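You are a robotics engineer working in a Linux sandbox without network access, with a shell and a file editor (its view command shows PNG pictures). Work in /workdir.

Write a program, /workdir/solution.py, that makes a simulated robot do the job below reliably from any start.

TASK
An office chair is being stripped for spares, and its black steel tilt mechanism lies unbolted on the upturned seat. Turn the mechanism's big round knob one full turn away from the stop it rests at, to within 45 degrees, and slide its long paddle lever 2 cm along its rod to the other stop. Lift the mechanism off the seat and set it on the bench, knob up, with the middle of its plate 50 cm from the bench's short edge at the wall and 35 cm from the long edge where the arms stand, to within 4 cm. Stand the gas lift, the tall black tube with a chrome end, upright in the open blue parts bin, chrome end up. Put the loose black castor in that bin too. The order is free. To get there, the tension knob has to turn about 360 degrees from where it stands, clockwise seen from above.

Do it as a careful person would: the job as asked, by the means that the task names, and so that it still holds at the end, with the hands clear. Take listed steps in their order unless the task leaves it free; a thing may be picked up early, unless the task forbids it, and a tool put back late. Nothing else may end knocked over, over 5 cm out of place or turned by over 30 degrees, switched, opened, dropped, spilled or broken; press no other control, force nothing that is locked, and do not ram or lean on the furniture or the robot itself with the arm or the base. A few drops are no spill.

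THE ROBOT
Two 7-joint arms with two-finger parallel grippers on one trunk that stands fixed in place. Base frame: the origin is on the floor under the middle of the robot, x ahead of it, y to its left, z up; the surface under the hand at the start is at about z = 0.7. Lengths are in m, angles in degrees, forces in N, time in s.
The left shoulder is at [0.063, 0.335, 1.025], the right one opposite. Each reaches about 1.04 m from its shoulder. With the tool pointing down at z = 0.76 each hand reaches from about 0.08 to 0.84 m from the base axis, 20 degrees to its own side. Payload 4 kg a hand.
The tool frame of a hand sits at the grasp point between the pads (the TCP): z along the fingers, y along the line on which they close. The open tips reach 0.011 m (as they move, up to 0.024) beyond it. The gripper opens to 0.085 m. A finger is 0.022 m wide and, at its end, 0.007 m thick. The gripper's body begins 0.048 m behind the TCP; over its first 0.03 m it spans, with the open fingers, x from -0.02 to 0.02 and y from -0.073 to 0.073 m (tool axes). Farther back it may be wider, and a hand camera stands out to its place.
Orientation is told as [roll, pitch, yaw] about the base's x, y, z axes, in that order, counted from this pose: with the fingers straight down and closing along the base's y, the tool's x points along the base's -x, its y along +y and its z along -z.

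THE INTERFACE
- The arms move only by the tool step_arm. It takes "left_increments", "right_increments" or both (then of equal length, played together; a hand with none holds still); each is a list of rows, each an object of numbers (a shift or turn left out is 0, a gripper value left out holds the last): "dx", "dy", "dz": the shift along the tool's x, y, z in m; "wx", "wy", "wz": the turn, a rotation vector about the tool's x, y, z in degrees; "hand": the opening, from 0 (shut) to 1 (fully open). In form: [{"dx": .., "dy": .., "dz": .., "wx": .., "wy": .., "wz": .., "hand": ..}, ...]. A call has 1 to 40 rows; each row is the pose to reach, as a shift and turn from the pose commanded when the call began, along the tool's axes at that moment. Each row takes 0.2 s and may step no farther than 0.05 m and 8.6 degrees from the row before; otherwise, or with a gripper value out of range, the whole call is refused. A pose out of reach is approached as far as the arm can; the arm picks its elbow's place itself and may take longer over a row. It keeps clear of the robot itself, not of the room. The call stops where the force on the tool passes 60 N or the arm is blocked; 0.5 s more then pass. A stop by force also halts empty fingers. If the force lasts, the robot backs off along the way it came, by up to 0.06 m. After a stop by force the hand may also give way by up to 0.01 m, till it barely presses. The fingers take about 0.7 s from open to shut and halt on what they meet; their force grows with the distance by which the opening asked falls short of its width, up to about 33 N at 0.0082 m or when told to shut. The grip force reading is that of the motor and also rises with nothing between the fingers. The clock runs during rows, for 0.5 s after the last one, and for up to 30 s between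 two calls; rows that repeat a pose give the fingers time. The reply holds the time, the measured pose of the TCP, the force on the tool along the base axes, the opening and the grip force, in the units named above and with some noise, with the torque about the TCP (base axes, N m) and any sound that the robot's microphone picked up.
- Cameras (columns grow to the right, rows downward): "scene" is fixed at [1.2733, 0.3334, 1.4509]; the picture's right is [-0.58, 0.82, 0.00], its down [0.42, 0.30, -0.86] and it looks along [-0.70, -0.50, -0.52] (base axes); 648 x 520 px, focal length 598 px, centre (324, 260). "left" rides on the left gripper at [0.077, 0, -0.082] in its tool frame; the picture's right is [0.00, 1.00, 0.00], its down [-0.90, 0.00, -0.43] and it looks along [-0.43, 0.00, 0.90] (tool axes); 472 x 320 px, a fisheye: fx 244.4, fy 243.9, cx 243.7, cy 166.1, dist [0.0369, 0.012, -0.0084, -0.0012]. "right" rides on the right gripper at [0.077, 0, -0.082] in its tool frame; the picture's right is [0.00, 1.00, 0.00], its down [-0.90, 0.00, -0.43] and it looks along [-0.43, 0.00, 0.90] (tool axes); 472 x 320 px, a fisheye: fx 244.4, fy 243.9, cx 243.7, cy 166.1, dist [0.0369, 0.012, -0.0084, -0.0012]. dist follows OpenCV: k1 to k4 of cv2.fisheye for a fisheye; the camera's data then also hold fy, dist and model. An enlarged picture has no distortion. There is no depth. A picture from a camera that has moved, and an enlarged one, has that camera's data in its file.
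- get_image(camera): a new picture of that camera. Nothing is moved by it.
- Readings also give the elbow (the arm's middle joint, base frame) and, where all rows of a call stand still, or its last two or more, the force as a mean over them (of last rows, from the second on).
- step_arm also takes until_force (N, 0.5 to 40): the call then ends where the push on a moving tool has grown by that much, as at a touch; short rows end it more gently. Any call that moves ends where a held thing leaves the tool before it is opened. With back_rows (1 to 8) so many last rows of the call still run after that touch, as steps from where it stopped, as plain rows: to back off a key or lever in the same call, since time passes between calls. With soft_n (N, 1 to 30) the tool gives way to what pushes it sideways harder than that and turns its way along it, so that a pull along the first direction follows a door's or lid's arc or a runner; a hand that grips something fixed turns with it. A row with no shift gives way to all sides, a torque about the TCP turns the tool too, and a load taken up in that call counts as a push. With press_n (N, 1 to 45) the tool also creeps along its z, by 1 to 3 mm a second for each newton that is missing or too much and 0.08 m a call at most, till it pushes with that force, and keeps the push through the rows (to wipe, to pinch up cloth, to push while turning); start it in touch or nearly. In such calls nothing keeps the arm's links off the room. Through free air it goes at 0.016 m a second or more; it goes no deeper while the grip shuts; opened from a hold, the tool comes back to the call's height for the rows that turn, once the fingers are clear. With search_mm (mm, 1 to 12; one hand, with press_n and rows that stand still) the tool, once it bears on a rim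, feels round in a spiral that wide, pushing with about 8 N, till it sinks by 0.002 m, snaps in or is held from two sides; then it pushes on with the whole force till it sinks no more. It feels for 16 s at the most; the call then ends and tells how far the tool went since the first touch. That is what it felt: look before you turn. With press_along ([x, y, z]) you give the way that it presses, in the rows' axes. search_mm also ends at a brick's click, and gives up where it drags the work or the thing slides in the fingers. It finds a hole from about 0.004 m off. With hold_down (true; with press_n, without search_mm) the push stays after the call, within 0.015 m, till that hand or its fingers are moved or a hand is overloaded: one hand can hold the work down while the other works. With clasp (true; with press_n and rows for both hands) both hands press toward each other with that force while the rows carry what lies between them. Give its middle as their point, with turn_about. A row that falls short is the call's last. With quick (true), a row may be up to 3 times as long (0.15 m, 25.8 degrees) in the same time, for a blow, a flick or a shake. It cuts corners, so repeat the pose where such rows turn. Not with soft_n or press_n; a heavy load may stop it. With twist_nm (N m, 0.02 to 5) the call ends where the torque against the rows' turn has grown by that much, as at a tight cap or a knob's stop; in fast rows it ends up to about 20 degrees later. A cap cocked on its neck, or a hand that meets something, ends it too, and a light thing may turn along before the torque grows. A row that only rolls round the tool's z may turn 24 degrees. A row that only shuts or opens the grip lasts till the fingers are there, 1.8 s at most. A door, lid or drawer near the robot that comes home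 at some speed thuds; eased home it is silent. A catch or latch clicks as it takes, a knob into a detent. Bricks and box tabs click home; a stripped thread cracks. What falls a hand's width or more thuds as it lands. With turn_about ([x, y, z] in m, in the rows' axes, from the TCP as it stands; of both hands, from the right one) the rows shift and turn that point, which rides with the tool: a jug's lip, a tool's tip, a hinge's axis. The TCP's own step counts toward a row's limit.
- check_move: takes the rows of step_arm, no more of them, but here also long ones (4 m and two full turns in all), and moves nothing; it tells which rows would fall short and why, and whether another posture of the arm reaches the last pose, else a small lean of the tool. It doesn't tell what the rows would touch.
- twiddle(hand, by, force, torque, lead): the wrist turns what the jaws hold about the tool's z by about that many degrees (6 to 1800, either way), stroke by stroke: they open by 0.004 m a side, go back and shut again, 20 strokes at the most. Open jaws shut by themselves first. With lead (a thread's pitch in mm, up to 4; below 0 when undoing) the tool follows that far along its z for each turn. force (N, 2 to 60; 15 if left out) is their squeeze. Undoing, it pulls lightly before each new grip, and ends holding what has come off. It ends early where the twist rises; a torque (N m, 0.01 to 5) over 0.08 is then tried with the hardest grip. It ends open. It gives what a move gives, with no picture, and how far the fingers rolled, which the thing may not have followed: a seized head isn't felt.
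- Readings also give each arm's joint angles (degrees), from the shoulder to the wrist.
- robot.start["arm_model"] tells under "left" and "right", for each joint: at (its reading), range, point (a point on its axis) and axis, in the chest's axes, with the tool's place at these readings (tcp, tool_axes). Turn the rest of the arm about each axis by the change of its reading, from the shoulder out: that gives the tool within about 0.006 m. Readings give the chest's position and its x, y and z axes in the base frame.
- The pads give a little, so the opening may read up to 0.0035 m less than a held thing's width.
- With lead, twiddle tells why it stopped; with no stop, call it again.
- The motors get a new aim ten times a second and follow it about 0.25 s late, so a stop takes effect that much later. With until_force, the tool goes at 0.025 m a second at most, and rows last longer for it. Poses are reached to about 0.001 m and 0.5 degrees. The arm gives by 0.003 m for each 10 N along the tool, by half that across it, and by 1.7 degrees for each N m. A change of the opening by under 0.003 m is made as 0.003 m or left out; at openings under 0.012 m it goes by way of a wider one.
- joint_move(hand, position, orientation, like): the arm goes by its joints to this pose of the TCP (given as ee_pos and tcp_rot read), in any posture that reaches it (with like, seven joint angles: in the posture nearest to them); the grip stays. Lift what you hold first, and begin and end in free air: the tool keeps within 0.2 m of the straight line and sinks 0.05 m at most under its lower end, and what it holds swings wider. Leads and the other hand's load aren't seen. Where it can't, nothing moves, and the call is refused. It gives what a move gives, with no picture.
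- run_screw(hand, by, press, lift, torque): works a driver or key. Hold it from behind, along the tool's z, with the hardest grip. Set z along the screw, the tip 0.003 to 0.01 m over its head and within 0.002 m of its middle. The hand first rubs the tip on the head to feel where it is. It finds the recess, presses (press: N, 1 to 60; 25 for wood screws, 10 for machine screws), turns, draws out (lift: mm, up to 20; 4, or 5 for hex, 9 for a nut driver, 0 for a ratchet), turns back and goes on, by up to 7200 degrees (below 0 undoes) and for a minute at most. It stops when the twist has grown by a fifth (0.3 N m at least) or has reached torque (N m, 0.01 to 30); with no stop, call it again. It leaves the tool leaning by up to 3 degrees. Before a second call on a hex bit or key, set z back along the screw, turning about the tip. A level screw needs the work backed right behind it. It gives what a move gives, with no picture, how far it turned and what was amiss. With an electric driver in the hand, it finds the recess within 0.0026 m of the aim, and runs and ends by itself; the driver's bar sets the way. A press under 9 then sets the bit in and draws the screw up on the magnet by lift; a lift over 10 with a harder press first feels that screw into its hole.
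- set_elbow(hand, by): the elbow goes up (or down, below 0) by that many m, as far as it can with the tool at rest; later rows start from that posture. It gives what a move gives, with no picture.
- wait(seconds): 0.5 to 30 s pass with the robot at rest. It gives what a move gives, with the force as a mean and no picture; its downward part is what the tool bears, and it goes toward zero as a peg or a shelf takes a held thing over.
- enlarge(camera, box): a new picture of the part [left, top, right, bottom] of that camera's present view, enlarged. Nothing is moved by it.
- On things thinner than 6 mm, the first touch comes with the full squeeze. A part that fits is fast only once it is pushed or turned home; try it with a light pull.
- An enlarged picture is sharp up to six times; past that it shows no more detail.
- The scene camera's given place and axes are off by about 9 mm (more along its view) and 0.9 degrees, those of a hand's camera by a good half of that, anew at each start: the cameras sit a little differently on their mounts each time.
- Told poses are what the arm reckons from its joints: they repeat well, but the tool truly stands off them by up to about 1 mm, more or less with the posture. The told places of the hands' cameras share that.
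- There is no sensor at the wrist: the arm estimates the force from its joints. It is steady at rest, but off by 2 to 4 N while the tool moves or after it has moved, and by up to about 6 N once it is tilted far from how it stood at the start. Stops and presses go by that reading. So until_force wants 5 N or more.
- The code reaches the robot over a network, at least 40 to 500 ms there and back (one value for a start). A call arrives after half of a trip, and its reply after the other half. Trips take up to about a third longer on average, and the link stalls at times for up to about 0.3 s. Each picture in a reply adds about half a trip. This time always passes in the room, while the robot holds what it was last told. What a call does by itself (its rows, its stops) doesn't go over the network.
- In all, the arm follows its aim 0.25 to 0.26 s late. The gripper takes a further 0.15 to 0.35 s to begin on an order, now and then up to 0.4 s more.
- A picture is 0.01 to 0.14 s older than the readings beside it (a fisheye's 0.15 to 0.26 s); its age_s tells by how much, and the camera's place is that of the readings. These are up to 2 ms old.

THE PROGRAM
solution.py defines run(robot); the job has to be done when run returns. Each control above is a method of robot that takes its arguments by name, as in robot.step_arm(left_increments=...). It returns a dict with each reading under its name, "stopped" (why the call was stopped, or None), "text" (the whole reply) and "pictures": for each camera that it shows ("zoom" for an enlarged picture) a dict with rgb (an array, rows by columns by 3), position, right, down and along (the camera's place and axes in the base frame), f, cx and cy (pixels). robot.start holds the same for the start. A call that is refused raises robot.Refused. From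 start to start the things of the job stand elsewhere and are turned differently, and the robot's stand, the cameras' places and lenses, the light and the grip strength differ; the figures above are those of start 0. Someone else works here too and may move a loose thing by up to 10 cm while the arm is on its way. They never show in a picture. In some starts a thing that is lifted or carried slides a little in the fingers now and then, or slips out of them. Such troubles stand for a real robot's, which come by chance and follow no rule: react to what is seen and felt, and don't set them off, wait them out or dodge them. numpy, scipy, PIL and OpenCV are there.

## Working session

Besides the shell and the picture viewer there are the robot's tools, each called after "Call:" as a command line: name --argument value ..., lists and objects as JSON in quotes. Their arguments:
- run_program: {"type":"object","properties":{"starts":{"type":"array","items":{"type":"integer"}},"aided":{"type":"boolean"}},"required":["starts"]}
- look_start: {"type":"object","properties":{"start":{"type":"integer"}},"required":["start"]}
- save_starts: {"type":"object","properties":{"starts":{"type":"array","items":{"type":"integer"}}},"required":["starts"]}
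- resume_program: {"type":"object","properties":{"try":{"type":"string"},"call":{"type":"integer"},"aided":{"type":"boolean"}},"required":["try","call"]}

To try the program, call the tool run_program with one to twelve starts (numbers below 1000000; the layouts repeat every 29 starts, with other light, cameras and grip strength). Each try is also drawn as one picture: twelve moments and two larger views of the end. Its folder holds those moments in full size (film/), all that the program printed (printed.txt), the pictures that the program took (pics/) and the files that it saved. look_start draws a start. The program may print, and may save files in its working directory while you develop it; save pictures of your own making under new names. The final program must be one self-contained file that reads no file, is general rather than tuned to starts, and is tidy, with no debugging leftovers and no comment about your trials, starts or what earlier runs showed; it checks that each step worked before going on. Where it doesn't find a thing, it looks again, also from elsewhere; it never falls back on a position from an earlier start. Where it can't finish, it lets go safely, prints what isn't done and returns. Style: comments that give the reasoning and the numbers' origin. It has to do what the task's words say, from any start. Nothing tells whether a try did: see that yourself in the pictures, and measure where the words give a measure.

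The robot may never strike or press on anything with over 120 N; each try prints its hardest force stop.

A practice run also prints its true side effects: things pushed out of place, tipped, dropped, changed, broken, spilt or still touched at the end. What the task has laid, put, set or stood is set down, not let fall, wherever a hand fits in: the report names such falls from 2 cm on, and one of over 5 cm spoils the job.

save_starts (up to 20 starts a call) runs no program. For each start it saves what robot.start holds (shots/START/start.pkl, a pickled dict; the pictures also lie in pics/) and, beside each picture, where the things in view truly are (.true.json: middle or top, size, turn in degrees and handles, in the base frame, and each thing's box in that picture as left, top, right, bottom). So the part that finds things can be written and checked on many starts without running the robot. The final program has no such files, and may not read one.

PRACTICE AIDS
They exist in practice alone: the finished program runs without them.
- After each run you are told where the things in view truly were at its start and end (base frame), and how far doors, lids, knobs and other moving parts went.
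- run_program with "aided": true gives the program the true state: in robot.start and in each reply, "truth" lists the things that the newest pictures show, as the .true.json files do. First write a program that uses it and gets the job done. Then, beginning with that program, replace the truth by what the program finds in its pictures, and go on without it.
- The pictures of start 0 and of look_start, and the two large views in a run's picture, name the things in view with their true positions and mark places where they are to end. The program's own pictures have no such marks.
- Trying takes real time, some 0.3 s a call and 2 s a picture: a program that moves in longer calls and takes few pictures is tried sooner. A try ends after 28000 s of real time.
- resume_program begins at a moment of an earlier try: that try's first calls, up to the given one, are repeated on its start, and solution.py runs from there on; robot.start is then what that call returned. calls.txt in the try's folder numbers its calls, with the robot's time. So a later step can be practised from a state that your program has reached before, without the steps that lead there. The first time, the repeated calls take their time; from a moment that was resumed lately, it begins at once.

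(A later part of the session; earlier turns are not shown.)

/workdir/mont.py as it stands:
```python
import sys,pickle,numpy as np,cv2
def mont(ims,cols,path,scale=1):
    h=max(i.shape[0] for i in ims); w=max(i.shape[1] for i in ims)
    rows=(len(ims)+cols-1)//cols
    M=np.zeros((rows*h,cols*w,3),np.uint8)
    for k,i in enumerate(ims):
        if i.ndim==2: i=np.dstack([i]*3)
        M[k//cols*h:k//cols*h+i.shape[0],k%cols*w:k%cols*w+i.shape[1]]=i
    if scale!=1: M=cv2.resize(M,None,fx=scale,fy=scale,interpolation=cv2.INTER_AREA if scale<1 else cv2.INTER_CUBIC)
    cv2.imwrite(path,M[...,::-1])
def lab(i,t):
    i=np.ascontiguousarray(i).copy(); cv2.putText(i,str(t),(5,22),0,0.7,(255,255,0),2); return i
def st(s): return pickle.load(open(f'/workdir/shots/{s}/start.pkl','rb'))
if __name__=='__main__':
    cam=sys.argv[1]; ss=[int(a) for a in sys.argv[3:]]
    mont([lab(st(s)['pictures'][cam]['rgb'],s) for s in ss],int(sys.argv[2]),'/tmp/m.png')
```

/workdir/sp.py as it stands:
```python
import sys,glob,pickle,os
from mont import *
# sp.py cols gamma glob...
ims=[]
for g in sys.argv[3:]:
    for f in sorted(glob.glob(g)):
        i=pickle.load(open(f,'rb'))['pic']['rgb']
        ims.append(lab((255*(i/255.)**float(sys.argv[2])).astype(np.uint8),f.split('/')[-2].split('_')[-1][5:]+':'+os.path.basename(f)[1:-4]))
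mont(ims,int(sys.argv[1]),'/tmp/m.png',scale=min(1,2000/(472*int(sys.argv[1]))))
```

Call:
run_program --starts '[2,24,15,13,7,8,9,10]' --aided true

```text
start 2: the program ran to its end; ended at 405 s after 164 calls; force stops 0; side effects: none; picture: runs/013_start2/film.png
truly, at the start (base frame, m): tension knob middle [0.924, -0.122, 0.823], turned to 0.0 degrees (shut 0.0, open 720.0); tilt lock lever middle [0.726, -0.212, 0.776], slid to 0.0 (shut 0.0, open 0.02); tilt mechanism middle [0.924, -0.177, 0.792], turned -90.0 degrees; assembly bench top [0.688, 0.2, 0.7], turned -90.0 degrees; spare gas lift middle [0.574, -0.327, 0.872], turned -57.0 degrees; blue parts bin middle [0.438, -0.141, 0.762], turned -118.0 degrees; spare castor middle [0.456, 0.153, 0.727], turned -90.0 degrees; valve button of the spare gas lift middle [0.574, -0.327, 1.049], slid to -0.0 (shut 0.0, open 0.003)
truly, at the end (base frame, m): tension knob middle [0.623, 0.391, 0.764], turned to 362.8 degrees (shut 0.0, open 720.0); tilt lock lever middle [0.481, 0.202, 0.721], slid to 0.02 (shut 0.0, open 0.02); tilt mechanism middle [0.651, 0.344, 0.733], turned -59.0 degrees; assembly bench top [0.688, 0.2, 0.7], turned -90.0 degrees; spare gas lift middle [0.501, -0.153, 0.876], turned -65.0 degrees; blue parts bin middle [0.438, -0.141, 0.762], turned -118.0 degrees; spare castor middle [0.417, -0.143, 0.731], turned -18.0 degrees; valve button of the spare gas lift middle [0.501, -0.153, 1.052], slid to -0.0 (shut 0.0, open 0.003)
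truly, parts that move: tension knob turns from 0 (shut) to 720 (open) degrees: 0 at the start, 0 to 362.8 on the way, 362.8 at the end; tilt lock lever slides from 0 (shut) to 20 (open) mm: 0 at the start, 0 to 20 on the way, 20 at the end; valve button of the spare gas lift slides from 0 (shut) to 3 (open) mm: -0 at the start, -0 to -0 on the way, -0 at the end; spare castor wheel turns from 0 (shut) to 360 (open) degrees: 0 at the start, -0.3 to 0 on the way, -0.3 at the end
STEP bin_castor
STEP move_mechanism
STEP slide_lever
STEP turn_knob
STEP bin_gas_lift

start 24: the program ran to its end; ended at 371 s after 160 calls; force stops 0; side effects: none; picture: runs/013_start24/film.png
truly, at the start (base frame, m): tension knob middle [0.874, -0.121, 0.823], turned to 0.0 degrees (shut 0.0, open 720.0); tilt lock lever middle [0.676, -0.212, 0.776], slid to 0.0 (shut 0.0, open 0.02); tilt mechanism middle [0.874, -0.177, 0.792], turned -90.0 degrees; assembly bench top [0.638, 0.2, 0.7], turned -90.0 degrees; spare gas lift middle [0.378, -0.407, 0.872], turned 15.0 degrees; blue parts bin middle [0.426, -0.006, 0.762], turned 70.0 degrees; spare castor middle [0.406, 0.153, 0.727], turned -90.0 degrees; valve button of the spare gas lift middle [0.378, -0.407, 1.049], slid to -0.0 (shut 0.0, open 0.003); spare castor wheel middle [0.437, 0.15, 0.727], turned to 0.0 degrees (shut 0.0, open 360.0)
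truly, at the end (base frame, m): tension knob middle [0.548, 0.349, 0.764], turned to 359.4 degrees (shut 0.0, open 720.0); tilt lock lever middle [0.634, 0.128, 0.721], slid to 0.02 (shut 0.0, open 0.02); tilt mechanism middle [0.603, 0.348, 0.733], turned -1.0 degrees; assembly bench top [0.638, 0.2, 0.7], turned -90.0 degrees; spare gas lift middle [0.376, 0.033, 0.876], turned 16.0 degrees; blue parts bin middle [0.426, -0.006, 0.762], turned 70.0 degrees; spare castor middle [0.47, -0.025, 0.731], turned 51.0 degrees; valve button of the spare gas lift middle [0.376, 0.033, 1.052], slid to -0.0 (shut 0.0, open 0.003)
truly, parts that move: tension knob turns from 0 (shut) to 720 (open) degrees: 0 at the start, 0 to 359.4 on the way, 359.4 at the end; tilt lock lever slides from 0 (shut) to 20 (open) mm: 0 at the start, 0 to 20 on the way, 20 at the end; valve button of the spare gas lift slides from 0 (shut) to 3 (open) mm: -0 at the start, -0 to -0 on the way, -0 at the end; spare castor wheel turns from 0 (shut) to 360 (open) degrees: 0 at the start, -0.3 to 0 on the way, -0.3 at the end
STEP bin_castor
STEP move_mechanism
STEP slide_lever
STEP turn_knob
STEP bin_gas_lift

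start 15: the program ran to its end; ended at 413 s after 164 calls; force stops 0; side effects: none; picture: runs/013_start15/film.png
truly, at the start (base frame, m): tension knob middle [0.824, -0.122, 0.823], turned to 0.0 degrees (shut 0.0, open 720.0); tilt lock lever middle [0.626, -0.212, 0.776], slid to 0.0 (shut 0.0, open 0.02); tilt mechanism middle [0.824, -0.177, 0.792], turned -90.0 degrees; assembly bench top [0.588, 0.2, 0.7], turned -90.0 degrees; spare gas lift middle [0.293, -0.218, 0.872], turned -127.0 degrees; blue parts bin middle [0.38, -0.018, 0.762], turned -71.0 degrees; spare castor middle [0.356, 0.153, 0.727], turned -90.0 degrees; valve button of the spare gas lift middle [0.293, -0.218, 1.049], slid to -0.0 (shut 0.0, open 0.003); spare castor wheel middle [0.388, 0.15, 0.727], turned to 0.0 degrees (shut 0.0, open 360.0); armrest screw middle [0.647, -0.217, 0.75], turned -62.0 degrees
truly, at the end (base frame, m): tension knob middle [0.498, 0.347, 0.764], turned to 358.9 degrees (shut 0.0, open 720.0); tilt lock lever middle [0.587, 0.127, 0.721], slid to 0.02 (shut 0.0, open 0.02); tilt mechanism middle [0.553, 0.346, 0.733], turned -1.0 degrees; assembly bench top [0.588, 0.2, 0.7], turned -90.0 degrees; spare gas lift middle [0.434, 0.01, 0.876], turned -128.0 degrees; blue parts bin middle [0.38, -0.018, 0.762], turned -71.0 degrees; spare castor middle [0.346, -0.021, 0.731], turned -130.0 degrees; valve button of the spare gas lift middle [0.434, 0.01, 1.052], slid to -0.0 (shut 0.0, open 0.003)
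truly, parts that move: tension knob turns from 0 (shut) to 720 (open) degrees: 0 at the start, 0 to 358.9 on the way, 358.9 at the end; tilt lock lever slides from 0 (shut) to 20 (open) mm: 0 at the start, 0 to 20 on the way, 20 at the end; valve button of the spare gas lift slides from 0 (shut) to 3 (open) mm: -0 at the start, -0 to -0 on the way, -0 at the end; spare castor wheel turns from 0 (shut) to 360 (open) degrees: 0 at the start, -0.1 to 0 on the way, -0.1 at the end
STEP bin_castor
STEP move_mechanism
STEP slide_lever
STEP turn_knob
STEP bin_gas_lift

start 13: the program ran to its end; ended at 352 s after 149 calls; force stops 0; side effects: none; picture: runs/013_start13/film.png
truly, at the start (base frame, m): tension knob middle [0.874, -0.072, 0.823], turned to 0.0 degrees (shut 0.0, open 720.0); tilt lock lever middle [0.676, -0.162, 0.776], slid to 0.0 (shut 0.0, open 0.02); tilt mechanism middle [0.874, -0.127, 0.792], turned -90.0 degrees; assembly bench top [0.638, 0.25, 0.7], turned -90.0 degrees; spare gas lift middle [0.432, -0.377, 0.872], turned 162.0 degrees; blue parts bin middle [0.349, 0.012, 0.762], turned -61.0 degrees; spare castor middle [0.406, 0.203, 0.727], turned -90.0 degrees; valve button of the spare gas lift middle [0.432, -0.377, 1.049], slid to -0.0 (shut 0.0, open 0.003)
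truly, at the end (base frame, m): tension knob middle [0.554, 0.424, 0.764], turned to 365.7 degrees (shut 0.0, open 720.0); tilt lock lever middle [0.522, 0.189, 0.721], slid to 0.02 (shut 0.0, open 0.02); tilt mechanism middle [0.601, 0.396, 0.733], turned -30.0 degrees; assembly bench top [0.638, 0.25, 0.7], turned -90.0 degrees; spare gas lift middle [0.412, 0.025, 0.876], turned 171.0 degrees; blue parts bin middle [0.349, 0.012, 0.762], turned -61.0 degrees; spare castor middle [0.306, -0.009, 0.731], turned -80.0 degrees; valve button of the spare gas lift middle [0.412, 0.025, 1.052], slid to -0.0 (shut 0.0, open 0.003)
truly, parts that move: tension knob turns from 0 (shut) to 720 (open) degrees: 0 at the start, 0 to 365.7 on the way, 365.7 at the end; tilt lock lever slides from 0 (shut) to 20 (open) mm: 0 at the start, 0 to 20 on the way, 20 at the end; valve button of the spare gas lift slides from 0 (shut) to 3 (open) mm: -0 at the start, -0 to -0 on the way, -0 at the end; spare castor wheel turns from 0 (shut) to 360 (open) degrees: 0 at the start, -0.3 to 0.2 on the way, -0.2 at the end
STEP bin_castor
STEP move_mechanism
move_mechanism: the tilt mechanism met nothing to stand on
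STEP move_mechanism
STEP slide_lever
STEP turn_knob
STEP bin_gas_lift

start 7: the program ran to its end; ended at 329 s after 133 calls; force stops 0; side effects: none; picture: runs/013_start7/film.png
truly, at the start (base frame, m): tension knob middle [0.874, -0.122, 0.823], turned to 0.0 degrees (shut 0.0, open 720.0); tilt lock lever middle [0.676, -0.212, 0.776], slid to 0.0 (shut 0.0, open 0.02); tilt mechanism middle [0.874, -0.177, 0.792], turned -90.0 degrees; assembly bench top [0.638, 0.2, 0.7], turned -90.0 degrees; spare gas lift middle [0.332, -0.394, 0.872], turned -75.0 degrees; blue parts bin middle [0.448, -0.108, 0.762], turned -158.0 degrees; spare castor middle [0.406, 0.153, 0.727], turned -90.0 degrees; valve button of the spare gas lift middle [0.332, -0.394, 1.049], slid to -0.0 (shut 0.0, open 0.003)
truly, at the end (base frame, m): tension knob middle [0.545, 0.356, 0.764], turned to 360.6 degrees (shut 0.0, open 720.0); tilt lock lever middle [0.525, 0.12, 0.721], slid to 0.02 (shut 0.0, open 0.02); tilt mechanism middle [0.594, 0.331, 0.733], turned -27.0 degrees; assembly bench top [0.638, 0.2, 0.7], turned -90.0 degrees; spare gas lift middle [0.481, -0.154, 0.876], turned -81.0 degrees; blue parts bin middle [0.448, -0.108, 0.762], turned -158.0 degrees; spare castor middle [0.419, -0.09, 0.731], turned -77.0 degrees; valve button of the spare gas lift middle [0.481, -0.154, 1.052], slid to -0.0 (shut 0.0, open 0.003)
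truly, parts that move: tension knob turns from 0 (shut) to 720 (open) degrees: 0 at the start, 0 to 360.9 on the way, 360.6 at the end; tilt lock lever slides from 0 (shut) to 20 (open) mm: 0 at the start, 0 to 20 on the way, 20 at the end; valve button of the spare gas lift slides from 0 (shut) to 3 (open) mm: -0 at the start, -0 to -0 on the way, -0 at the end; spare castor wheel turns from 0 (shut) to 360 (open) degrees: 0 at the start, -0.2 to 0 on the way, -0.2 at the end
STEP bin_castor
STEP move_mechanism
STEP slide_lever
STEP turn_knob
STEP bin_gas_lift

start 8: the program ran to its end; ended at 349 s after 151 calls; force stops 0; side effects: none; picture: runs/013_start8/film.png
truly, at the start (base frame, m): tension knob middle [0.874, -0.122, 0.823], turned to 0.0 degrees (shut 0.0, open 720.0); tilt lock lever middle [0.676, -0.212, 0.776], slid to 0.0 (shut 0.0, open 0.02); tilt mechanism middle [0.874, -0.177, 0.792], turned -90.0 degrees; assembly bench top [0.638, 0.2, 0.7], turned -90.0 degrees; spare gas lift middle [0.438, -0.299, 0.872], turned 168.0 degrees; blue parts bin middle [0.372, -0.085, 0.762], turned -57.0 degrees; spare castor middle [0.406, 0.153, 0.727], turned -90.0 degrees; valve button of the spare gas lift middle [0.438, -0.299, 1.049], slid to -0.0 (shut 0.0, open 0.003); spare castor wheel middle [0.438, 0.15, 0.727], turned to 0.0 degrees (shut 0.0, open 360.0)
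truly, at the end (base frame, m): tension knob middle [0.556, 0.384, 0.764], turned to 365.1 degrees (shut 0.0, open 720.0); tilt lock lever middle [0.481, 0.159, 0.721], slid to 0.02 (shut 0.0, open 0.02); tilt mechanism middle [0.597, 0.348, 0.733], turned -41.0 degrees; assembly bench top [0.638, 0.2, 0.7], turned -90.0 degrees; spare gas lift middle [0.417, -0.044, 0.876], turned 161.0 degrees; blue parts bin middle [0.372, -0.085, 0.762], turned -57.0 degrees; spare castor middle [0.348, -0.089, 0.731], turned -137.0 degrees; valve button of the spare gas lift middle [0.417, -0.044, 1.052], slid to -0.0 (shut 0.0, open 0.003)
truly, parts that move: tension knob turns from 0 (shut) to 720 (open) degrees: 0 at the start, 0 to 365.1 on the way, 365.1 at the end; tilt lock lever slides from 0 (shut) to 20 (open) mm: 0 at the start, 0 to 20 on the way, 20 at the end; valve button of the spare gas lift slides from 0 (shut) to 3 (open) mm: -0 at the start, -0 to -0 on the way, -0 at the end; spare castor wheel turns from 0 (shut) to 360 (open) degrees: 0 at the start, -0.5 to 0 on the way, -0.4 at the end
STEP bin_castor
STEP move_mechanism
STEP slide_lever
STEP turn_knob
STEP bin_gas_lift

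start 9: the program ran to its end; ended at 311 s after 129 calls; force stops 0; side effects: none; picture: runs/013_start9/film.png
truly, at the start (base frame, m): tension knob middle [0.824, -0.172, 0.823], turned to 0.0 degrees (shut 0.0, open 720.0); tilt lock lever middle [0.626, -0.262, 0.776], slid to 0.0 (shut 0.0, open 0.02); tilt mechanism middle [0.824, -0.227, 0.792], turned -90.0 degrees; assembly bench top [0.588, 0.15, 0.7], turned -90.0 degrees; spare gas lift middle [0.456, -0.312, 0.872], turned -90.0 degrees; blue parts bin middle [0.285, -0.274, 0.762], turned 2.0 degrees; spare castor middle [0.356, 0.103, 0.727], turned -90.0 degrees; valve button of the spare gas lift middle [0.456, -0.312, 1.049], slid to -0.0 (shut 0.0, open 0.003); spare castor wheel middle [0.388, 0.1, 0.727], turned to 0.0 degrees (shut 0.0, open 360.0)
truly, at the end (base frame, m): tension knob middle [0.496, 0.311, 0.764], turned to 356.2 degrees (shut 0.0, open 720.0); tilt lock lever middle [0.521, 0.075, 0.721], slid to 0.02 (shut 0.0, open 0.02); tilt mechanism middle [0.549, 0.295, 0.733], turned -17.0 degrees; assembly bench top [0.588, 0.15, 0.7], turned -90.0 degrees; spare gas lift middle [0.305, -0.214, 0.876], turned -98.0 degrees; blue parts bin middle [0.285, -0.274, 0.762], turned 2.0 degrees; spare castor middle [0.293, -0.281, 0.731], turned 121.0 degrees; valve button of the spare gas lift middle [0.305, -0.214, 1.052], slid to -0.0 (shut 0.0, open 0.003)
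truly, parts that move: tension knob turns from 0 (shut) to 720 (open) degrees: 0 at the start, 0 to 356.2 on the way, 356.2 at the end; tilt lock lever slides from 0 (shut) to 20 (open) mm: 0 at the start, 0 to 20 on the way, 20 at the end; valve button of the spare gas lift slides from 0 (shut) to 3 (open) mm: -0 at the start, -0 to -0 on the way, -0 at the end; spare castor wheel turns from 0 (shut) to 360 (open) degrees: 0 at the start, -0.3 to 1 on the way, 0.9 at the end
STEP bin_castor
STEP move_mechanism
move_mechanism: the tilt mechanism met nothing to stand on
STEP move_mechanism
STEP slide_lever
STEP turn_knob
STEP bin_gas_lift

start 10: the program ran to its end; ended at 374 s after 155 calls; force stops 0; side effects: none; picture: runs/013_start10/film.png
truly, at the start (base frame, m): tension knob middle [0.874, -0.122, 0.823], turned to 0.0 degrees (shut 0.0, open 720.0); tilt lock lever middle [0.676, -0.212, 0.776], slid to 0.0 (shut 0.0, open 0.02); tilt mechanism middle [0.874, -0.177, 0.792], turned -90.0 degrees; assembly bench top [0.638, 0.2, 0.7], turned -90.0 degrees; spare gas lift middle [0.485, -0.368, 0.872], turned -95.0 degrees; blue parts bin middle [0.441, -0.152, 0.762], turned 154.0 degrees; spare castor middle [0.406, 0.153, 0.727], turned -90.0 degrees; spare castor wheel middle [0.438, 0.15, 0.727], turned to 0.0 degrees (shut 0.0, open 360.0)
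truly, at the end (base frame, m): tension knob middle [0.544, 0.359, 0.764], turned to 355.9 degrees (shut 0.0, open 720.0); tilt lock lever middle [0.517, 0.123, 0.721], slid to 0.02 (shut 0.0, open 0.02); tilt mechanism middle [0.592, 0.332, 0.733], turned -29.0 degrees; assembly bench top [0.638, 0.2, 0.7], turned -90.0 degrees; spare gas lift middle [0.433, -0.215, 0.876], turned -91.0 degrees; blue parts bin middle [0.441, -0.152, 0.762], turned 154.0 degrees; spare castor middle [0.439, -0.131, 0.731], turned -106.0 degrees; valve button of the spare gas lift middle [0.433, -0.215, 1.052], slid to -0.0 (shut 0.0, open 0.003)
truly, parts that move: tension knob turns from 0 (shut) to 720 (open) degrees: 0 at the start, 0 to 355.9 on the way, 355.9 at the end; tilt lock lever slides from 0 (shut) to 20 (open) mm: 0 at the start, 0 to 20 on the way, 20 at the end; spare castor wheel turns from 0 (shut) to 360 (open) degrees: 0 at the start, 0 to 0.4 on the way, 0.4 at the end; valve button of the spare gas lift slides from 0 (shut) to 3 (open) mm: -0 at the start, -0 to -0 on the way, -0 at the end
STEP bin_castor
STEP move_mechanism
move_mechanism: the right arm stopped short: stopped (right hand): the held thing left the tool; the commanded pose is now the measured one
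STEP move_mechanism
STEP slide_lever
STEP turn_knob
STEP bin_gas_lift
```

```bash
cd /workdir; for s in 13 9 10; do echo == $s; awk '/STEP move_mech/{f=1} /STEP slide/{f=0} f' runs/013_start$s/log.txt | cut -c1-260 | head -60; done
```

```text
== 13
STEP move_mechanism
   29   61.8 joint l [0.3597, 0.2804, 1.2203] [0, 0, 0] F [-1.2, 0.8, 1.3] T [-0.07, -0.03, 0.31] w 0.0847 0.1 q [-58, 21, -101, 73, 22, 110, 144] 
   30   63.0 wait l [0.3597, 0.2802, 1.2202] [0, 0, 0] F [-1.2, 0.7, 1.3] T [-0.06, -0.04, 0.28] w 0.0847 0.0 q [-58, 21, -101, 73, 22, 110, 144] 
   33  100.0 joint r [0.7778, 0.0836, 0.9711] [-49, 27, 140] F [2.3, -2.5, 1.5] T [-0.07, 0.22, 0.44] w 0.0853 0.1 q [52, 52, 44, 75, -90, 23, 9] 
   34  102.7 joint r [0.8178, -0.0572, 0.8958] [1, 74, 167] F [2.4, -0.8, 3.2] T [-0.15, 0.57, 0.06] w 0.0853 0.0 q [69, 91, 86, 78, -66, 13, -25] 
   35  103.9 wait r [0.8178, -0.0577, 0.8955] [0, 74, 167] F [1.9, -1.0, 3.2] T [-0.11, 0.51, 0.12] w 0.0853 0.1 q [69, 91, 86, 78, -66, 13, -25] 
   37  106.5 joint r [0.8178, -0.0578, 0.8955] [0, 74, 167] F [2.0, -1.1, 3.2] T [-0.09, 0.52, 0.12] w 0.0853 0.0 q [69, 91, 86, 78, -66, 13, -25] 
   38  107.7 joint r [0.8354, -0.0622, 0.872] [1, 74, 167] F [1.1, -0.7, 1.5] T [-0.26, 0.05, 0.06] w 0.0853 0.1 q [67, 94, 86, 74, -65, 13, -28] 
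   39  109.0 joint r [0.8524, -0.0669, 0.8476] [1, 74, 167] F [2.0, -1.3, 2.1] T [-0.04, 0.33, 0.17] w 0.0853 0.0 q [64, 96, 85, 70, -57, 12, -38] 
   40  110.5 joint r [0.8704, -0.071, 0.8244] [1, 74, 167] F [1.8, -2.5, 3.2] T [0.03, 0.47, 0.19] w 0.0853 0.1 q [61, 98, 84, 65, -48, 12, -48] 
   41  112.5 step_ r [0.8706, -0.0706, 0.8236] [-1, 74, 165] F [3.2, -0.6, 3.4] T [-0.33, 0.49, 0.15] w 0.0568 28.8 q [61, 98, 85, 65, -48, 12, -49] 
   42  116.7 joint r [0.8651, -0.0914, 0.8638] [-43, 68, 125] F [2.4, -2.4, -9.6] T [0.51, 0.37, 0.04] w 0.0568 28.5 q [62, 95, 86, 75, -114, 12, 6] 
        truth {'mech': (0.87, -0.14, 0.821, -89.0, 13), 'knob': (1.6,)}
   43  118.7 joint r [0.8625, -0.1042, 0.8828] [-52, 65, 116] F [1.6, -1.9, -11.7] T [0.34, 0.13, 0.17] w 0.0568 27.9 q [62, 94, 88, 79, -129, 15, 16] 
        truth {'mech': (0.867, -0.149, 0.836, -89.0, 18)}
   44  120.2 joint r [0.8621, -0.1032, 0.9368] [-52, 65, 116] F [2.8, -1.5, -10.4] T [0.34, 0.69, 0.08] w 0.0568 27.6 q [62, 86, 85, 80, -124, 14, 20] 
        truth {'mech': (0.867, -0.148, 0.89, -89.0, 18)}
   45  122.3 joint r [0.7436, 0.1714, 0.9371] [-52, 64, 146] F [1.1, -3.0, -11.1] T [0.14, 0.64, 0.25] w 0.0568 28.2 q [79, 89, 90, 82, -146, 30, 39] 
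        truth {'mech': (0.77, 0.135, 0.89, -59.0, 18)}
   46  124.0 joint r [0.6113, 0.3274, 0.937] [-53, 64, 166] F [2.1, -1.4, -10.7] T [0.09, 0.66, 0.43] w 0.0568 27.8 q [89, 93, 95, 83, -153, 40, 42] 
        truth {'mech': (0.648, 0.303, 0.889, -39.0, 19)}
   47  126.3 joint r [0.613, 0.3252, 0.8459] [-52, 64, 166] F [1.8, -3.4, -9.7] T [0.12, 0.71, 0.45] w 0.0568 27.8 q [89, 108, 102, 80, -162, 38, 33] 
        truth {'mech': (0.649, 0.3, 0.798, -39.0, 19)}
   48  127.8 joint r [0.5985, 0.3454, 0.8078] [-25, 72, -168] F [2.7, -2.4, -9.6] T [0.12, 0.94, 0.65] w 0.0568 27.9 q [90, 114, 108, 75, -151, 30, 26] 
        truth {'mech': (0.64, 0.313, 0.77, -40.0, 7)}
   49  129.7 joint r [0.5924, 0.3527, 0.7847] [0, 74, -144] F [0.9, -2.9, -9.3] T [0.3, 0.8, 0.55] w 0.0563 27.6 q [91, 115, 107, 72, -144, 25, 26] 
        truth {'mech': (0.633, 0.32, 0.745, -41.0, 5)}
   50  132.2 step_ r [0.5907, 0.3563, 0.7674] [8, 75, -136] F [-1.7, 0.3, 8.5] T [-1.01, 0.32, 0.0] w 0.0563 27.9 q [91, 117, 106, 69, -144, 21, 26] 
        truth {'mech': (0.634, 0.321, 0.733, -42.0, 0)}
move_mechanism: the tilt mechanism met nothing to stand on
   51  135.5 step_ r [0.5906, 0.3562, 0.7657] [4, 76, -141] F [-1.3, -2.0, -5.6] T [0.08, 0.92, 0.2] w 0.0563 27.7 q [92, 108, 89, 69, -168, 15, 65] stopped in row 5 (right hand): the force on the tool changed by as much as was asked; the commanded pose now l
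   52  138.1 step_ r [0.5907, 0.3551, 0.7619] [4, 76, -141] F [0.7, -2.5, 4.2] T [-0.4, 0.59, 0.22] w 0.0731 0.1 q [92, 109, 89, 69, -169, 15, 65] 
   53  139.8 step_ r [0.5463, 0.3237, 0.8328] [3, 76, -141] F [2.3, -2.6, 3.2] T [-0.3, 0.49, 0.52] w 0.0731 0.0 q [100, 103, 90, 86, -161, 25, 61] 
   54  141.1 step_ r [0.5467, 0.3235, 0.8331] [4, 76, -141] F [2.6, -2.3, 3.4] T [-0.3, 0.49, 0.53] w 0.0853 0.1 q [100, 103, 90, 86, -161, 25, 61] 
STEP move_mechanism
   55  149.7 joint r [0.4986, 0.0104, 1.1478] [-22, -16, 92] F [-0.2, 0.4, 0.1] T [-0.1, 0.01, -0.16] w 0.0853 0.0 q [87, 44, 108, 80, -64, 90, -85] 
   56  154.2 joint r [0.3603, -0.2807, 1.2197] [0, 0, 0] F [-0.7, 1.5, 3.4] T [-0.35, -0.2, -0.08] w 0.0853 0.0 q [87, 20, 114, 76, -20, 111, -159] 
   57  155.4 wait r [0.3603, -0.2805, 1.2196] [0, 0, 0] F [-0.6, 1.6, 3.3] T [-0.37, -0.18, -0.08] w 0.0853 0.0 q [87, 20, 114, 76, -20, 111, -159] 
   60  166.0 joint l [0.5928, 0.357, 0.8573] [0, 0, 34] F [-1.9, -1.0, 3.2] T [0.21, -0.13, 0.12] w 0.0847 0.0 q [-16, 43, -22, 83, 18, 58, 136] 
   61  167.2 wait l [0.5928, 0.3571, 0.858] [0, 0, 34] F [-1.8, -1.0, 3.3] T [0.21, -0.12, 0.11] w 0.0847 0.0 q [-16, 43, -22, 83, 18, 58, 136] 
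   63  171.3 joint l [0.5928, 0.3571, 0.8579] [0, 0, 34] F [-1.9, -1.1, 3.3] T [0.2, -0.15, 0.1] w 0.0847 0.0 q [-16, 43, -22, 83, 18, 58, 136] 
   64  172.4 joint l [0.5934, 0.3573, 0.8279] [0, 0, 34] F [-1.7, 0.6, 1.0] T [-0.14, -0.18, -0.03] w 0.0847 0.1 q [-15, 46, -22, 84, 19, 54, 135] 
   65  173.5 joint l [0.5935, 0.357, 0.7975] [0, 0, 34] F [-3.4, -2.4, 3.0] T [0.03, -0.32, 0.16] w 0.0847 0.1 q [-15, 48, -21, 86, 20, 50, 134] 
   66  174.5 joint l [0.5935, 0.3571, 0.7682] [0, 0, 34] F [-2.0, -1.0, 2.0] T [-0.08, -0.14, -0.02] w 0.0847 0.0 q [-14, 51, -20, 86, 21, 47, 133] 
   67  176.5 step_ l [0.5928, 0.3574, 0.7685] [0, 0, 34] F [-2.7, 0.0, 4.0] T [0.57, 0.23, 0.03] w 0.0568 28.6 q [-14, 50, -20, 87, 21, 46, 133] 
   68  178.4 joint l [0.6041, 0.3394, 0.8059] [15, 0, 34] F [-1.8, -0.7, -13.3] T [0.33, 0.21, -0.03] w 0.0563 28.6 q [6, 52, 0, 72, 12, 66, 135] 
        truth {'mech': (0.64, 0.308, 0.759, -42.0, 12), 'knob': (3.5,)}
   69  179.7 joint l [0.6118, 0.328, 0.828] [21, 0, 34] F [0.7, -0.4, -14.6] T [0.46, 0.56, 0.14] w 0.0563 28.2 q [13, 55, 10, 64, 8, 76, 137] 
        truth {'mech': (0.645, 0.301, 0.776, -41.0, 17)}
   70  181.7 joint l [0.6122, 0.3282, 0.8839] [20, 0, 34] F [-1.2, 0.2, -13.1] T [0.32, 0.09, 0.06] w 0.0563 28.0 q [12, 51, 9, 61, 8, 82, 138] 
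        truth {'mech': (0.646, 0.301, 0.833, -41.0, 17)}
   71  182.9 joint l [0.5752, 0.4033, 0.8842] [20, 1, 46] F [-1.7, -0.9, -14.3] T [0.49, 0.39, -0.14] w 0.0563 28.6 q [4, 47, 9, 68, 8, 79, 135] 
        truth {'mech': (0.614, 0.383, 0.833, -29.0, 17)}
   72  184.2 joint l [0.5751, 0.4033, 0.8489] [20, 0, 46] F [-2.2, 0.3, -13.2] T [0.05, 0.2, 0.03] w 0.0563 27.9 q [4, 50, 9, 71, 8, 74, 133] 
        truth {'mech': (0.614, 0.384, 0.798, -29.0, 17)}
   73  186.2 joint l [0.5572, 0.4211, 0.8102] [7, 0, 46] F [-0.1, -2.0, -13.1] T [0.71, 0.57, 0.0] w 0.0563 28.2 q [-1, 44, 10, 88, -1, 53, 144] 
        truth {'mech': (0.603, 0.395, 0.77, -29.0, 4)}
   74  187.9 joint l [0.5499, 0.4275, 0.7873] [0, 0, 46] F [-2.5, 0.2, -11.7] T [0.32, 0.22, 0.22] w 0.0563 28.2 q [-5, 44, 10, 94, -10, 43, 154] 
        truth {'mech': (0.597, 0.398, 0.75, -29.0, 3), 'knob': (5.1,)}
   75  190.3 step_ l [0.5503, 0.4282, 0.771] [-1, 0, 46] F [-0.7, -2.6, -9.4] T [0.52, -0.01, 0.16] w 0.0563 28.3 q [-6, 45, 9, 96, -11, 40, 156] stopped in row 9 (left hand): the force on the tool changed by as much as was asked; the commanded pose now li
== 9
STEP move_mechanism
   30   75.1 joint r [0.3606, -0.2804, 1.2201] [0, 0, 0] F [0.0, 0.4, -0.6] T [-0.12, 0.01, 0.03] w 0.0853 0.0 q [90, 16, 111, 76, -16, 109, -164] 
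   31   76.4 wait r [0.3605, -0.2804, 1.2198] [0, 0, 0] F [0.1, 0.3, -0.5] T [-0.1, 0.01, 0.02] w 0.0853 0.2 q [90, 16, 111, 76, -16, 109, -164] 
   34  102.7 joint r [0.7638, -0.1568, 0.8928] [1, 80, 167] F [-2.3, 3.2, 3.2] T [0.24, 0.3, -0.22] w 0.0853 0.1 q [70, 85, 72, 101, -26, -17, -59] 
   35  103.9 wait r [0.7638, -0.1568, 0.8931] [1, 80, 167] F [-2.3, 3.3, 3.2] T [0.25, 0.3, -0.24] w 0.0853 0.0 q [70, 85, 72, 101, -26, -17, -59] 
   37  109.7 joint r [0.7646, -0.1569, 0.8924] [1, 80, 167] F [-4.0, 1.3, 1.5] T [0.15, -0.04, 0.03] w 0.0853 0.0 q [68, 81, 66, 101, -37, -21, -44] 
   38  111.4 joint r [0.7833, -0.1628, 0.8701] [0, 80, 166] F [-3.0, 2.7, 1.7] T [0.13, 0.06, -0.35] w 0.0853 0.0 q [63, 80, 59, 97, -47, -25, -30] 
   39  112.8 joint r [0.8011, -0.1668, 0.8471] [0, 80, 167] F [-2.8, 3.7, 0.5] T [-0.11, -0.18, -0.35] w 0.0853 0.1 q [57, 79, 51, 93, -52, -31, -20] 
   40  114.0 joint r [0.8206, -0.1712, 0.8241] [0, 80, 166] F [-3.4, 2.5, 1.1] T [0.08, -0.1, -0.24] w 0.0853 0.2 q [54, 82, 50, 88, -55, -31, -17] 
   41  116.1 step_ r [0.8203, -0.1709, 0.8237] [0, 80, 166] F [-3.6, 2.4, 1.3] T [0.11, -0.12, -0.27] w 0.0568 39.4 q [55, 82, 50, 88, -55, -31, -17] 
   42  117.7 joint r [0.8147, -0.1932, 0.8627] [-53, 73, 114] F [-2.3, 1.2, -9.5] T [0.39, 0.15, -0.21] w 0.0568 38.7 q [47, 70, 38, 95, -43, -42, -28] 
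        truth {'mech': (0.82, -0.241, 0.819, -90.0, 13)}
   43  118.9 joint r [0.8113, -0.204, 0.8815] [-65, 67, 103] F [-2.9, 4.6, -12.5] T [0.5, 0.01, -0.66] w 0.0568 39.1 q [41, 66, 31, 98, -38, -48, -31] 
        truth {'mech': (0.818, -0.246, 0.833, -89.0, 20)}
   44  120.2 joint r [0.8116, -0.2036, 0.9368] [-65, 67, 103] F [-3.0, 2.2, -13.2] T [0.6, -0.2, -0.1] w 0.0568 39.8 q [43, 59, 34, 99, -37, -43, -29] 
        truth {'mech': (0.818, -0.245, 0.888, -89.0, 20)}
   45  123.1 joint r [0.7682, -0.0376, 0.9396] [-63, 68, 128] F [-3.7, 3.5, -13.6] T [0.45, -0.15, -0.56] w 0.0568 39.4 q [50, 57, 34, 103, -14, -49, -42] 
        truth {'mech': (0.79, -0.074, 0.891, -66.0, 19)}
   46  125.1 joint r [0.6878, 0.1155, 0.9392] [-63, 68, 152] F [-0.7, 1.2, -13.1] T [0.62, 0.24, -0.16] w 0.0568 39.4 q [60, 59, 40, 104, 6, -58, -56] 
        truth {'mech': (0.723, 0.091, 0.891, -42.0, 19)}
   47  128.0 joint r [0.5758, 0.2467, 0.9401] [-63, 68, 175] F [-1.7, 2.7, -12.8] T [0.2, 0.12, -0.3] w 0.0568 38.5 q [75, 69, 59, 101, 18, -72, -79] 
        truth {'mech': (0.618, 0.239, 0.892, -18.0, 20), 'knob': (1.1,)}
   48  129.7 joint r [0.5231, 0.2919, 0.9403] [-64, 68, -176] F [0.6, 0.9, -12.4] T [0.16, 0.19, 0.17] w 0.0568 38.8 q [81, 78, 72, 99, 16, -81, -92] 
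        truth {'mech': (0.566, 0.291, 0.892, -9.0, 20)}
   49  132.1 joint r [0.5224, 0.2925, 0.8459] [-64, 68, -176] F [-1.4, 1.6, -12.6] T [0.25, 0.09, -0.1] w 0.0568 39.1 q [82, 92, 71, 96, 4, -82, -92] 
        truth {'mech': (0.565, 0.292, 0.798, -9.0, 20)}
   50  134.8 joint r [0.4922, 0.3055, 0.7846] [-3, 80, -117] F [-1.5, 1.8, -11.8] T [0.19, 0.35, -0.09] w 0.0568 39.2 q [83, 90, 56, 96, 0, -76, -58] 
        truth {'mech': (0.547, 0.299, 0.752, -9.0, 2)}
   51  137.4 step_ r [0.4928, 0.3069, 0.7646] [-1, 81, -115] F [-5.4, -1.7, 5.5] T [0.47, 0.23, -0.49] w 0.0568 39.1 q [82, 92, 54, 93, -4, -76, -55] 
        truth {'mech': (0.548, 0.302, 0.733, -9.0, 0)}
move_mechanism: the tilt mechanism met nothing to stand on
   52  139.0 step_ r [0.4939, 0.308, 0.7644] [7, 82, -107] F [-4.0, 1.4, -5.0] T [0.23, 0.32, -0.38] w 0.0563 38.8 q [82, 93, 54, 92, -6, -77, -54] stopped in row 4 (right hand): the force on the tool changed by as much as was asked; the commanded pose now l
   53  141.6 step_ r [0.494, 0.3073, 0.76] [7, 82, -107] F [-1.0, 0.6, 1.6] T [-0.01, -0.32, 0.03] w 0.0728 0.1 q [82, 94, 53, 92, -6, -77, -53] 
        truth {'mech': (0.55, 0.303, 0.733, -10.0, 0)}
   54  143.4 joint r [0.4694, 0.2541, 0.8319] [8, 82, -106] F [-1.5, 1.6, 0.8] T [0.06, -0.36, -0.15] w 0.0728 0.0 q [80, 81, 49, 109, 3, -87, -47] 
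   55  144.7 step_ r [0.4696, 0.2538, 0.8319] [8, 82, -106] F [-1.0, 1.8, 0.8] T [0.04, -0.35, -0.1] w 0.0853 0.0 q [80, 81, 49, 109, 3, -87, -47] 
STEP move_mechanism
   56  150.4 joint r [0.4106, 0.1757, 1.0218] [38, 26, -20] F [-0.1, 1.2, 1.2] T [-0.11, -0.23, 0.24] w 0.0853 0.0 q [79, 50, 80, 91, 87, -94, -22] 
   57  155.1 joint r [0.3603, -0.2813, 1.2202] [0, 0, 0] F [-0.6, 1.0, -0.7] T [-0.13, -0.03, 0.12] w 0.0847 0.1 q [87, 19, 112, 76, 161, -111, 19] 
   58  156.3 wait r [0.3603, -0.281, 1.22] [0, 0, 0] F [-0.5, 0.9, -0.8] T [-0.14, 0.0, 0.12] w 0.0847 0.2 q [87, 19, 112, 76, 161, -111, 19] 
== 10
STEP move_mechanism
   28   61.7 joint r [0.3605, -0.2806, 1.2195] [0, 0, 0] F [-0.7, 0.0, -0.7] T [0.16, -0.15, 0.14] w 0.0851 0.0 q [-58, 21, -102, 73, 22, 110, 144] 
   29   62.8 wait r [0.3604, -0.2805, 1.2195] [0, 0, 0] F [-0.8, 0.1, -0.7] T [0.12, -0.14, 0.13] w 0.0851 0.0 q [-58, 21, -102, 73, 22, 110, 144] 
   32   92.9 joint r [0.6338, 0.3601, 1.2105] [10, 70, -112] F [0.4, -1.0, -0.2] T [0.53, -0.31, 0.34] w 0.0851 0.1 q [48, 45, 4, 47, -39, 22, 41] 
   33   95.8 joint r [0.8176, -0.1084, 0.8964] [0, 74, 166] F [0.5, -1.7, 0.0] T [0.4, 0.09, 0.17] w 0.0851 0.1 q [60, 72, 55, 84, -74, -15, 8] 
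   34   96.9 wait r [0.8178, -0.1079, 0.8956] [0, 74, 166] F [1.1, -0.8, -0.5] T [0.35, 0.04, 0.06] w 0.0851 0.0 q [60, 72, 55, 84, -75, -15, 9] 
   36  113.7 joint r [0.8178, -0.1079, 0.8957] [0, 74, 166] F [1.3, -0.7, -0.3] T [0.38, 0.08, 0.04] w 0.0851 0.0 q [60, 72, 55, 84, -75, -15, 9] 
   37  114.8 joint r [0.8356, -0.1121, 0.8718] [0, 74, 166] F [0.2, -0.4, 2.7] T [0.38, 0.39, 0.08] w 0.0851 0.0 q [60, 78, 60, 81, -76, -10, 3] 
   38  115.8 joint r [0.8531, -0.1174, 0.8478] [0, 74, 166] F [1.0, -0.9, 0.0] T [0.33, 0.04, 0.16] w 0.0851 0.1 q [59, 85, 66, 76, -78, -6, 0] 
   39  117.3 joint r [0.8698, -0.1212, 0.8237] [0, 74, 166] F [-0.4, -1.1, 1.3] T [0.43, 0.23, 0.23] w 0.0851 0.0 q [58, 90, 71, 72, -85, -2, 1] 
   40  119.2 step_ r [0.8697, -0.1211, 0.8238] [0, 74, 166] F [-1.5, 0.9, 1.4] T [0.54, 0.28, 0.12] w 0.0568 41.4 q [58, 91, 71, 72, -86, -2, 1] 
   41  121.4 joint r [0.8694, -0.1268, 0.8321] [-11, 74, 155] F [2.3, -1.5, -8.0] T [-0.12, 0.44, 0.07] w 0.0568 41.1 q [56, 87, 66, 74, -63, -6, -20] 
        truth {'mech': (0.875, -0.181, 0.798, -91.0, 4)}
   42  123.2 joint r [0.868, -0.1302, 0.8434] [-23, 72, 144] F [1.8, 0.6, -10.4] T [0.6, 0.29, -0.14] w 0.0568 41.2 q [56, 84, 64, 76, -45, -8, -38] 
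        truth {'mech': (0.874, -0.182, 0.806, -90.0, 7)}
   43  124.9 joint r [0.8653, -0.1504, 0.8802] [-49, 68, 119] F [1.3, -2.7, -0.6] T [0.53, 0.0, 0.29] w 0.0235 2.4 q [54, 79, 62, 82, -28, -16, -58] stopped (right hand): the held thing left the tool; the commanded pose is now the measured one
        truth {'mech': (0.874, -0.188, 0.791, -91.0, 1), 'knob': (1.2,)}
move_mechanism: the right arm stopped short: stopped (right hand): the held thing left the tool; the commanded pose is now the measured one
   44  127.4 step_ r [0.866, -0.1508, 0.8574] [-50, 68, 118] F [2.3, 0.3, 1.5] T [0.28, -0.11, 0.02] w 0.0 32.3 q [54, 82, 62, 81, -32, -17, -58] stopped in row 10 (right hand): the force on the tool changed by as much as was asked; the commanded pose now 
        truth {'knob': (0.0,)}
   45  128.5 step_ r [0.8646, -0.1515, 0.8562] [-48, 68, 120] F [1.0, -2.0, 0.2] T [0.45, 0.11, 0.37] w 0.016 0.0 q [54, 82, 61, 82, -31, -16, -58] 
        truth {'knob': (1.5,)}
   46  129.8 joint r [0.8106, -0.1409, 0.9286] [-50, 68, 118] F [0.6, -0.9, 1.7] T [0.56, 0.21, 0.11] w 0.016 0.1 q [62, 72, 63, 94, -25, -19, -59] 
   47  131.6 step_ r [0.8107, -0.1412, 0.9283] [-50, 68, 118] F [0.4, -1.2, 1.9] T [0.58, 0.19, 0.2] w 0.0851 0.1 q [62, 72, 63, 94, -25, -19, -59] 
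STEP move_mechanism
   48  138.8 joint r [0.3599, -0.2806, 1.22] [0, 0, 0] F [-0.9, -2.8, 0.4] T [0.48, -0.07, 0.24] w 0.0851 0.1 q [87, 20, 114, 76, -20, 111, -159] 
   49  139.9 wait r [0.3599, -0.2806, 1.22] [0, 0, 0] F [-0.7, -3.3, 0.8] T [0.55, -0.03, 0.22] w 0.0851 0.0 q [87, 20, 114, 76, -20, 111, -159] 
   52  165.9 joint r [0.5775, -0.361, 1.3118] [-82, 9, 22] F [0.2, -0.9, 1.8] T [0.35, 0.15, 0.16] w 0.0851 0.1 q [73, 40, 79, 78, 42, 68, -166] 
   53  170.1 joint r [0.819, -0.1182, 0.8947] [0, 74, 165] F [1.3, -1.0, 1.0] T [0.4, 0.23, 0.17] w 0.0851 0.1 q [66, 84, 75, 85, 46, -3, -128] 
   54  171.2 wait r [0.819, -0.118, 0.8952] [0, 74, 165] F [1.3, -1.0, 1.0] T [0.4, 0.23, 0.17] w 0.0851 0.2 q [66, 84, 75, 85, 47, -3, -128] 
   56  185.1 joint r [0.8189, -0.118, 0.8951] [0, 74, 165] F [1.4, -1.0, 1.1] T [0.39, 0.23, 0.19] w 0.0851 0.0 q [66, 84, 75, 85, 47, -3, -128] 
   57  187.3 joint r [0.8362, -0.1228, 0.8709] [0, 74, 165] F [-1.5, 1.1, 1.1] T [0.28, 0.12, -0.19] w 0.0851 0.1 q [63, 86, 74, 81, 21, -2, -104] 
   58  191.4 joint r [0.8532, -0.1274, 0.8469] [0, 74, 165] F [-0.6, -1.2, 2.1] T [0.38, 0.24, 0.35] w 0.0851 0.1 q [60, 88, 72, 77, -47, -1, -38] 
   59  192.7 joint r [0.863, -0.1291, 0.8349] [0, 74, 165] F [1.4, -1.1, 2.3] T [0.49, 0.34, 0.24] w 0.0851 0.0 q [59, 91, 74, 74, -48, 0, -39] 
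   60  194.9 joint r [0.8709, -0.1321, 0.823] [0, 74, 165] F [-0.1, -2.2, 0.9] T [0.4, 0.1, 0.31] w 0.0851 0.0 q [58, 93, 76, 72, -71, 1, -18] 
   61  196.8 step_ r [0.8709, -0.1319, 0.8234] [0, 74, 165] F [-0.3, -3.1, 1.3] T [0.42, 0.13, 0.46] w 0.0568 41.3 q [58, 93, 76, 72, -71, 1, -18] 
   62  198.6 joint r [0.87, -0.1377, 0.8307] [-11, 74, 154] F [0.0, -1.9, -10.9] T [0.19, -0.06, 0.27] w 0.0568 41.3 q [56, 88, 68, 74, -57, -4, -28] 
        truth {'mech': (0.874, -0.193, 0.796, -93.0, 3)}
   63  199.9 joint r [0.8688, -0.1412, 0.8419] [-24, 72, 142] F [0.9, -1.3, -9.2] T [0.54, 0.29, 0.23] w 0.0568 41.0 q [55, 84, 64, 77, -47, -8, -37] 
        truth {'mech': (0.873, -0.194, 0.804, -92.0, 6)}
   64  202.7 joint r [0.8625, -0.1644, 0.8842] [-52, 64, 116] F [0.5, -2.0, -13.3] T [0.93, -0.07, 0.25] w 0.0568 40.8 q [53, 76, 60, 85, -22, -18, -65] 
        truth {'mech': (0.868, -0.207, 0.835, -92.0, 19)}
   65  204.1 joint r [0.863, -0.1645, 0.9387] [-52, 64, 115] F [-0.1, -1.1, -13.0] T [0.88, 0.07, 0.19] w 0.0568 41.0 q [54, 72, 63, 85, -10, -15, -74] 
        truth {'mech': (0.869, -0.207, 0.89, -92.0, 19)}
   66  205.8 joint r [0.8157, 0.0015, 0.9393] [-52, 64, 136] F [-1.4, -2.6, -12.4] T [1.0, 0.22, 0.49] w 0.0568 41.6 q [64, 72, 66, 89, 10, -28, -92] 
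        truth {'mech': (0.836, -0.037, 0.891, -71.0, 19)}
   67  207.3 joint r [0.7709, 0.0953, 0.9398] [-53, 64, 149] F [0.6, -1.0, -11.9] T [0.78, 0.31, 0.31] w 0.0568 40.5 q [70, 76, 73, 90, 18, -38, -103] 
        truth {'mech': (0.8, 0.063, 0.891, -58.0, 19)}
   68  209.0 joint r [0.6716, 0.2366, 0.9388] [-52, 64, 170] F [1.1, 0.0, -13.5] T [0.74, 0.19, 0.28] w 0.0568 40.2 q [79, 84, 84, 89, 21, -55, -115] 
        truth {'mech': (0.71, 0.216, 0.89, -37.0, 19)}
   69  211.0 joint r [0.5727, 0.3338, 0.9393] [-52, 64, -174] F [0.2, 0.2, -12.4] T [0.4, 0.29, 0.19] w 0.0568 40.9 q [84, 85, 84, 87, 20, -63, -112] 
        truth {'mech': (0.615, 0.326, 0.891, -21.0, 19)}
   70  212.6 joint r [0.5721, 0.3345, 0.9244] [-52, 64, -174] F [0.2, -1.1, -10.9] T [0.33, 0.36, 0.43] w 0.0568 40.3 q [84, 86, 83, 87, 18, -63, -111] 
        truth {'mech': (0.615, 0.326, 0.876, -21.0, 19)}
   71  213.6 joint r [0.5725, 0.3349, 0.9085] [-52, 64, -174] F [0.0, 0.8, -12.1] T [0.34, 0.24, 0.18] w 0.0568 40.0 q [84, 91, 88, 86, 15, -64, -116] 
        truth {'mech': (0.615, 0.327, 0.86, -21.0, 19)}
   72  214.5 joint r [0.5724, 0.3337, 0.8738] [-52, 64, -174] F [0.3, -1.5, -14.5] T [0.53, 0.21, 0.31] w 0.0568 40.0 q [84, 95, 87, 86, 11, -64, -114] 
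        truth {'mech': (0.615, 0.325, 0.825, -21.0, 19)}
   73  215.5 joint r [0.5721, 0.3346, 0.8616] [-52, 64, -174] F [-0.2, 0.2, -13.1] T [0.58, 0.26, 0.18] w 0.0568 40.2 q [84, 96, 86, 85, 9, -63, -113] 
        truth {'mech': (0.615, 0.326, 0.813, -21.0, 19)}
```

```bash
cd /workdir
python3 sp.py 4 0.8 'runs/013_start2/p00[1-9]*.pkl' 'runs/013_start2/p01[0-2]*.pkl'; ls runs/013_start2/*.pkl | wc -l
```

```text
30
```

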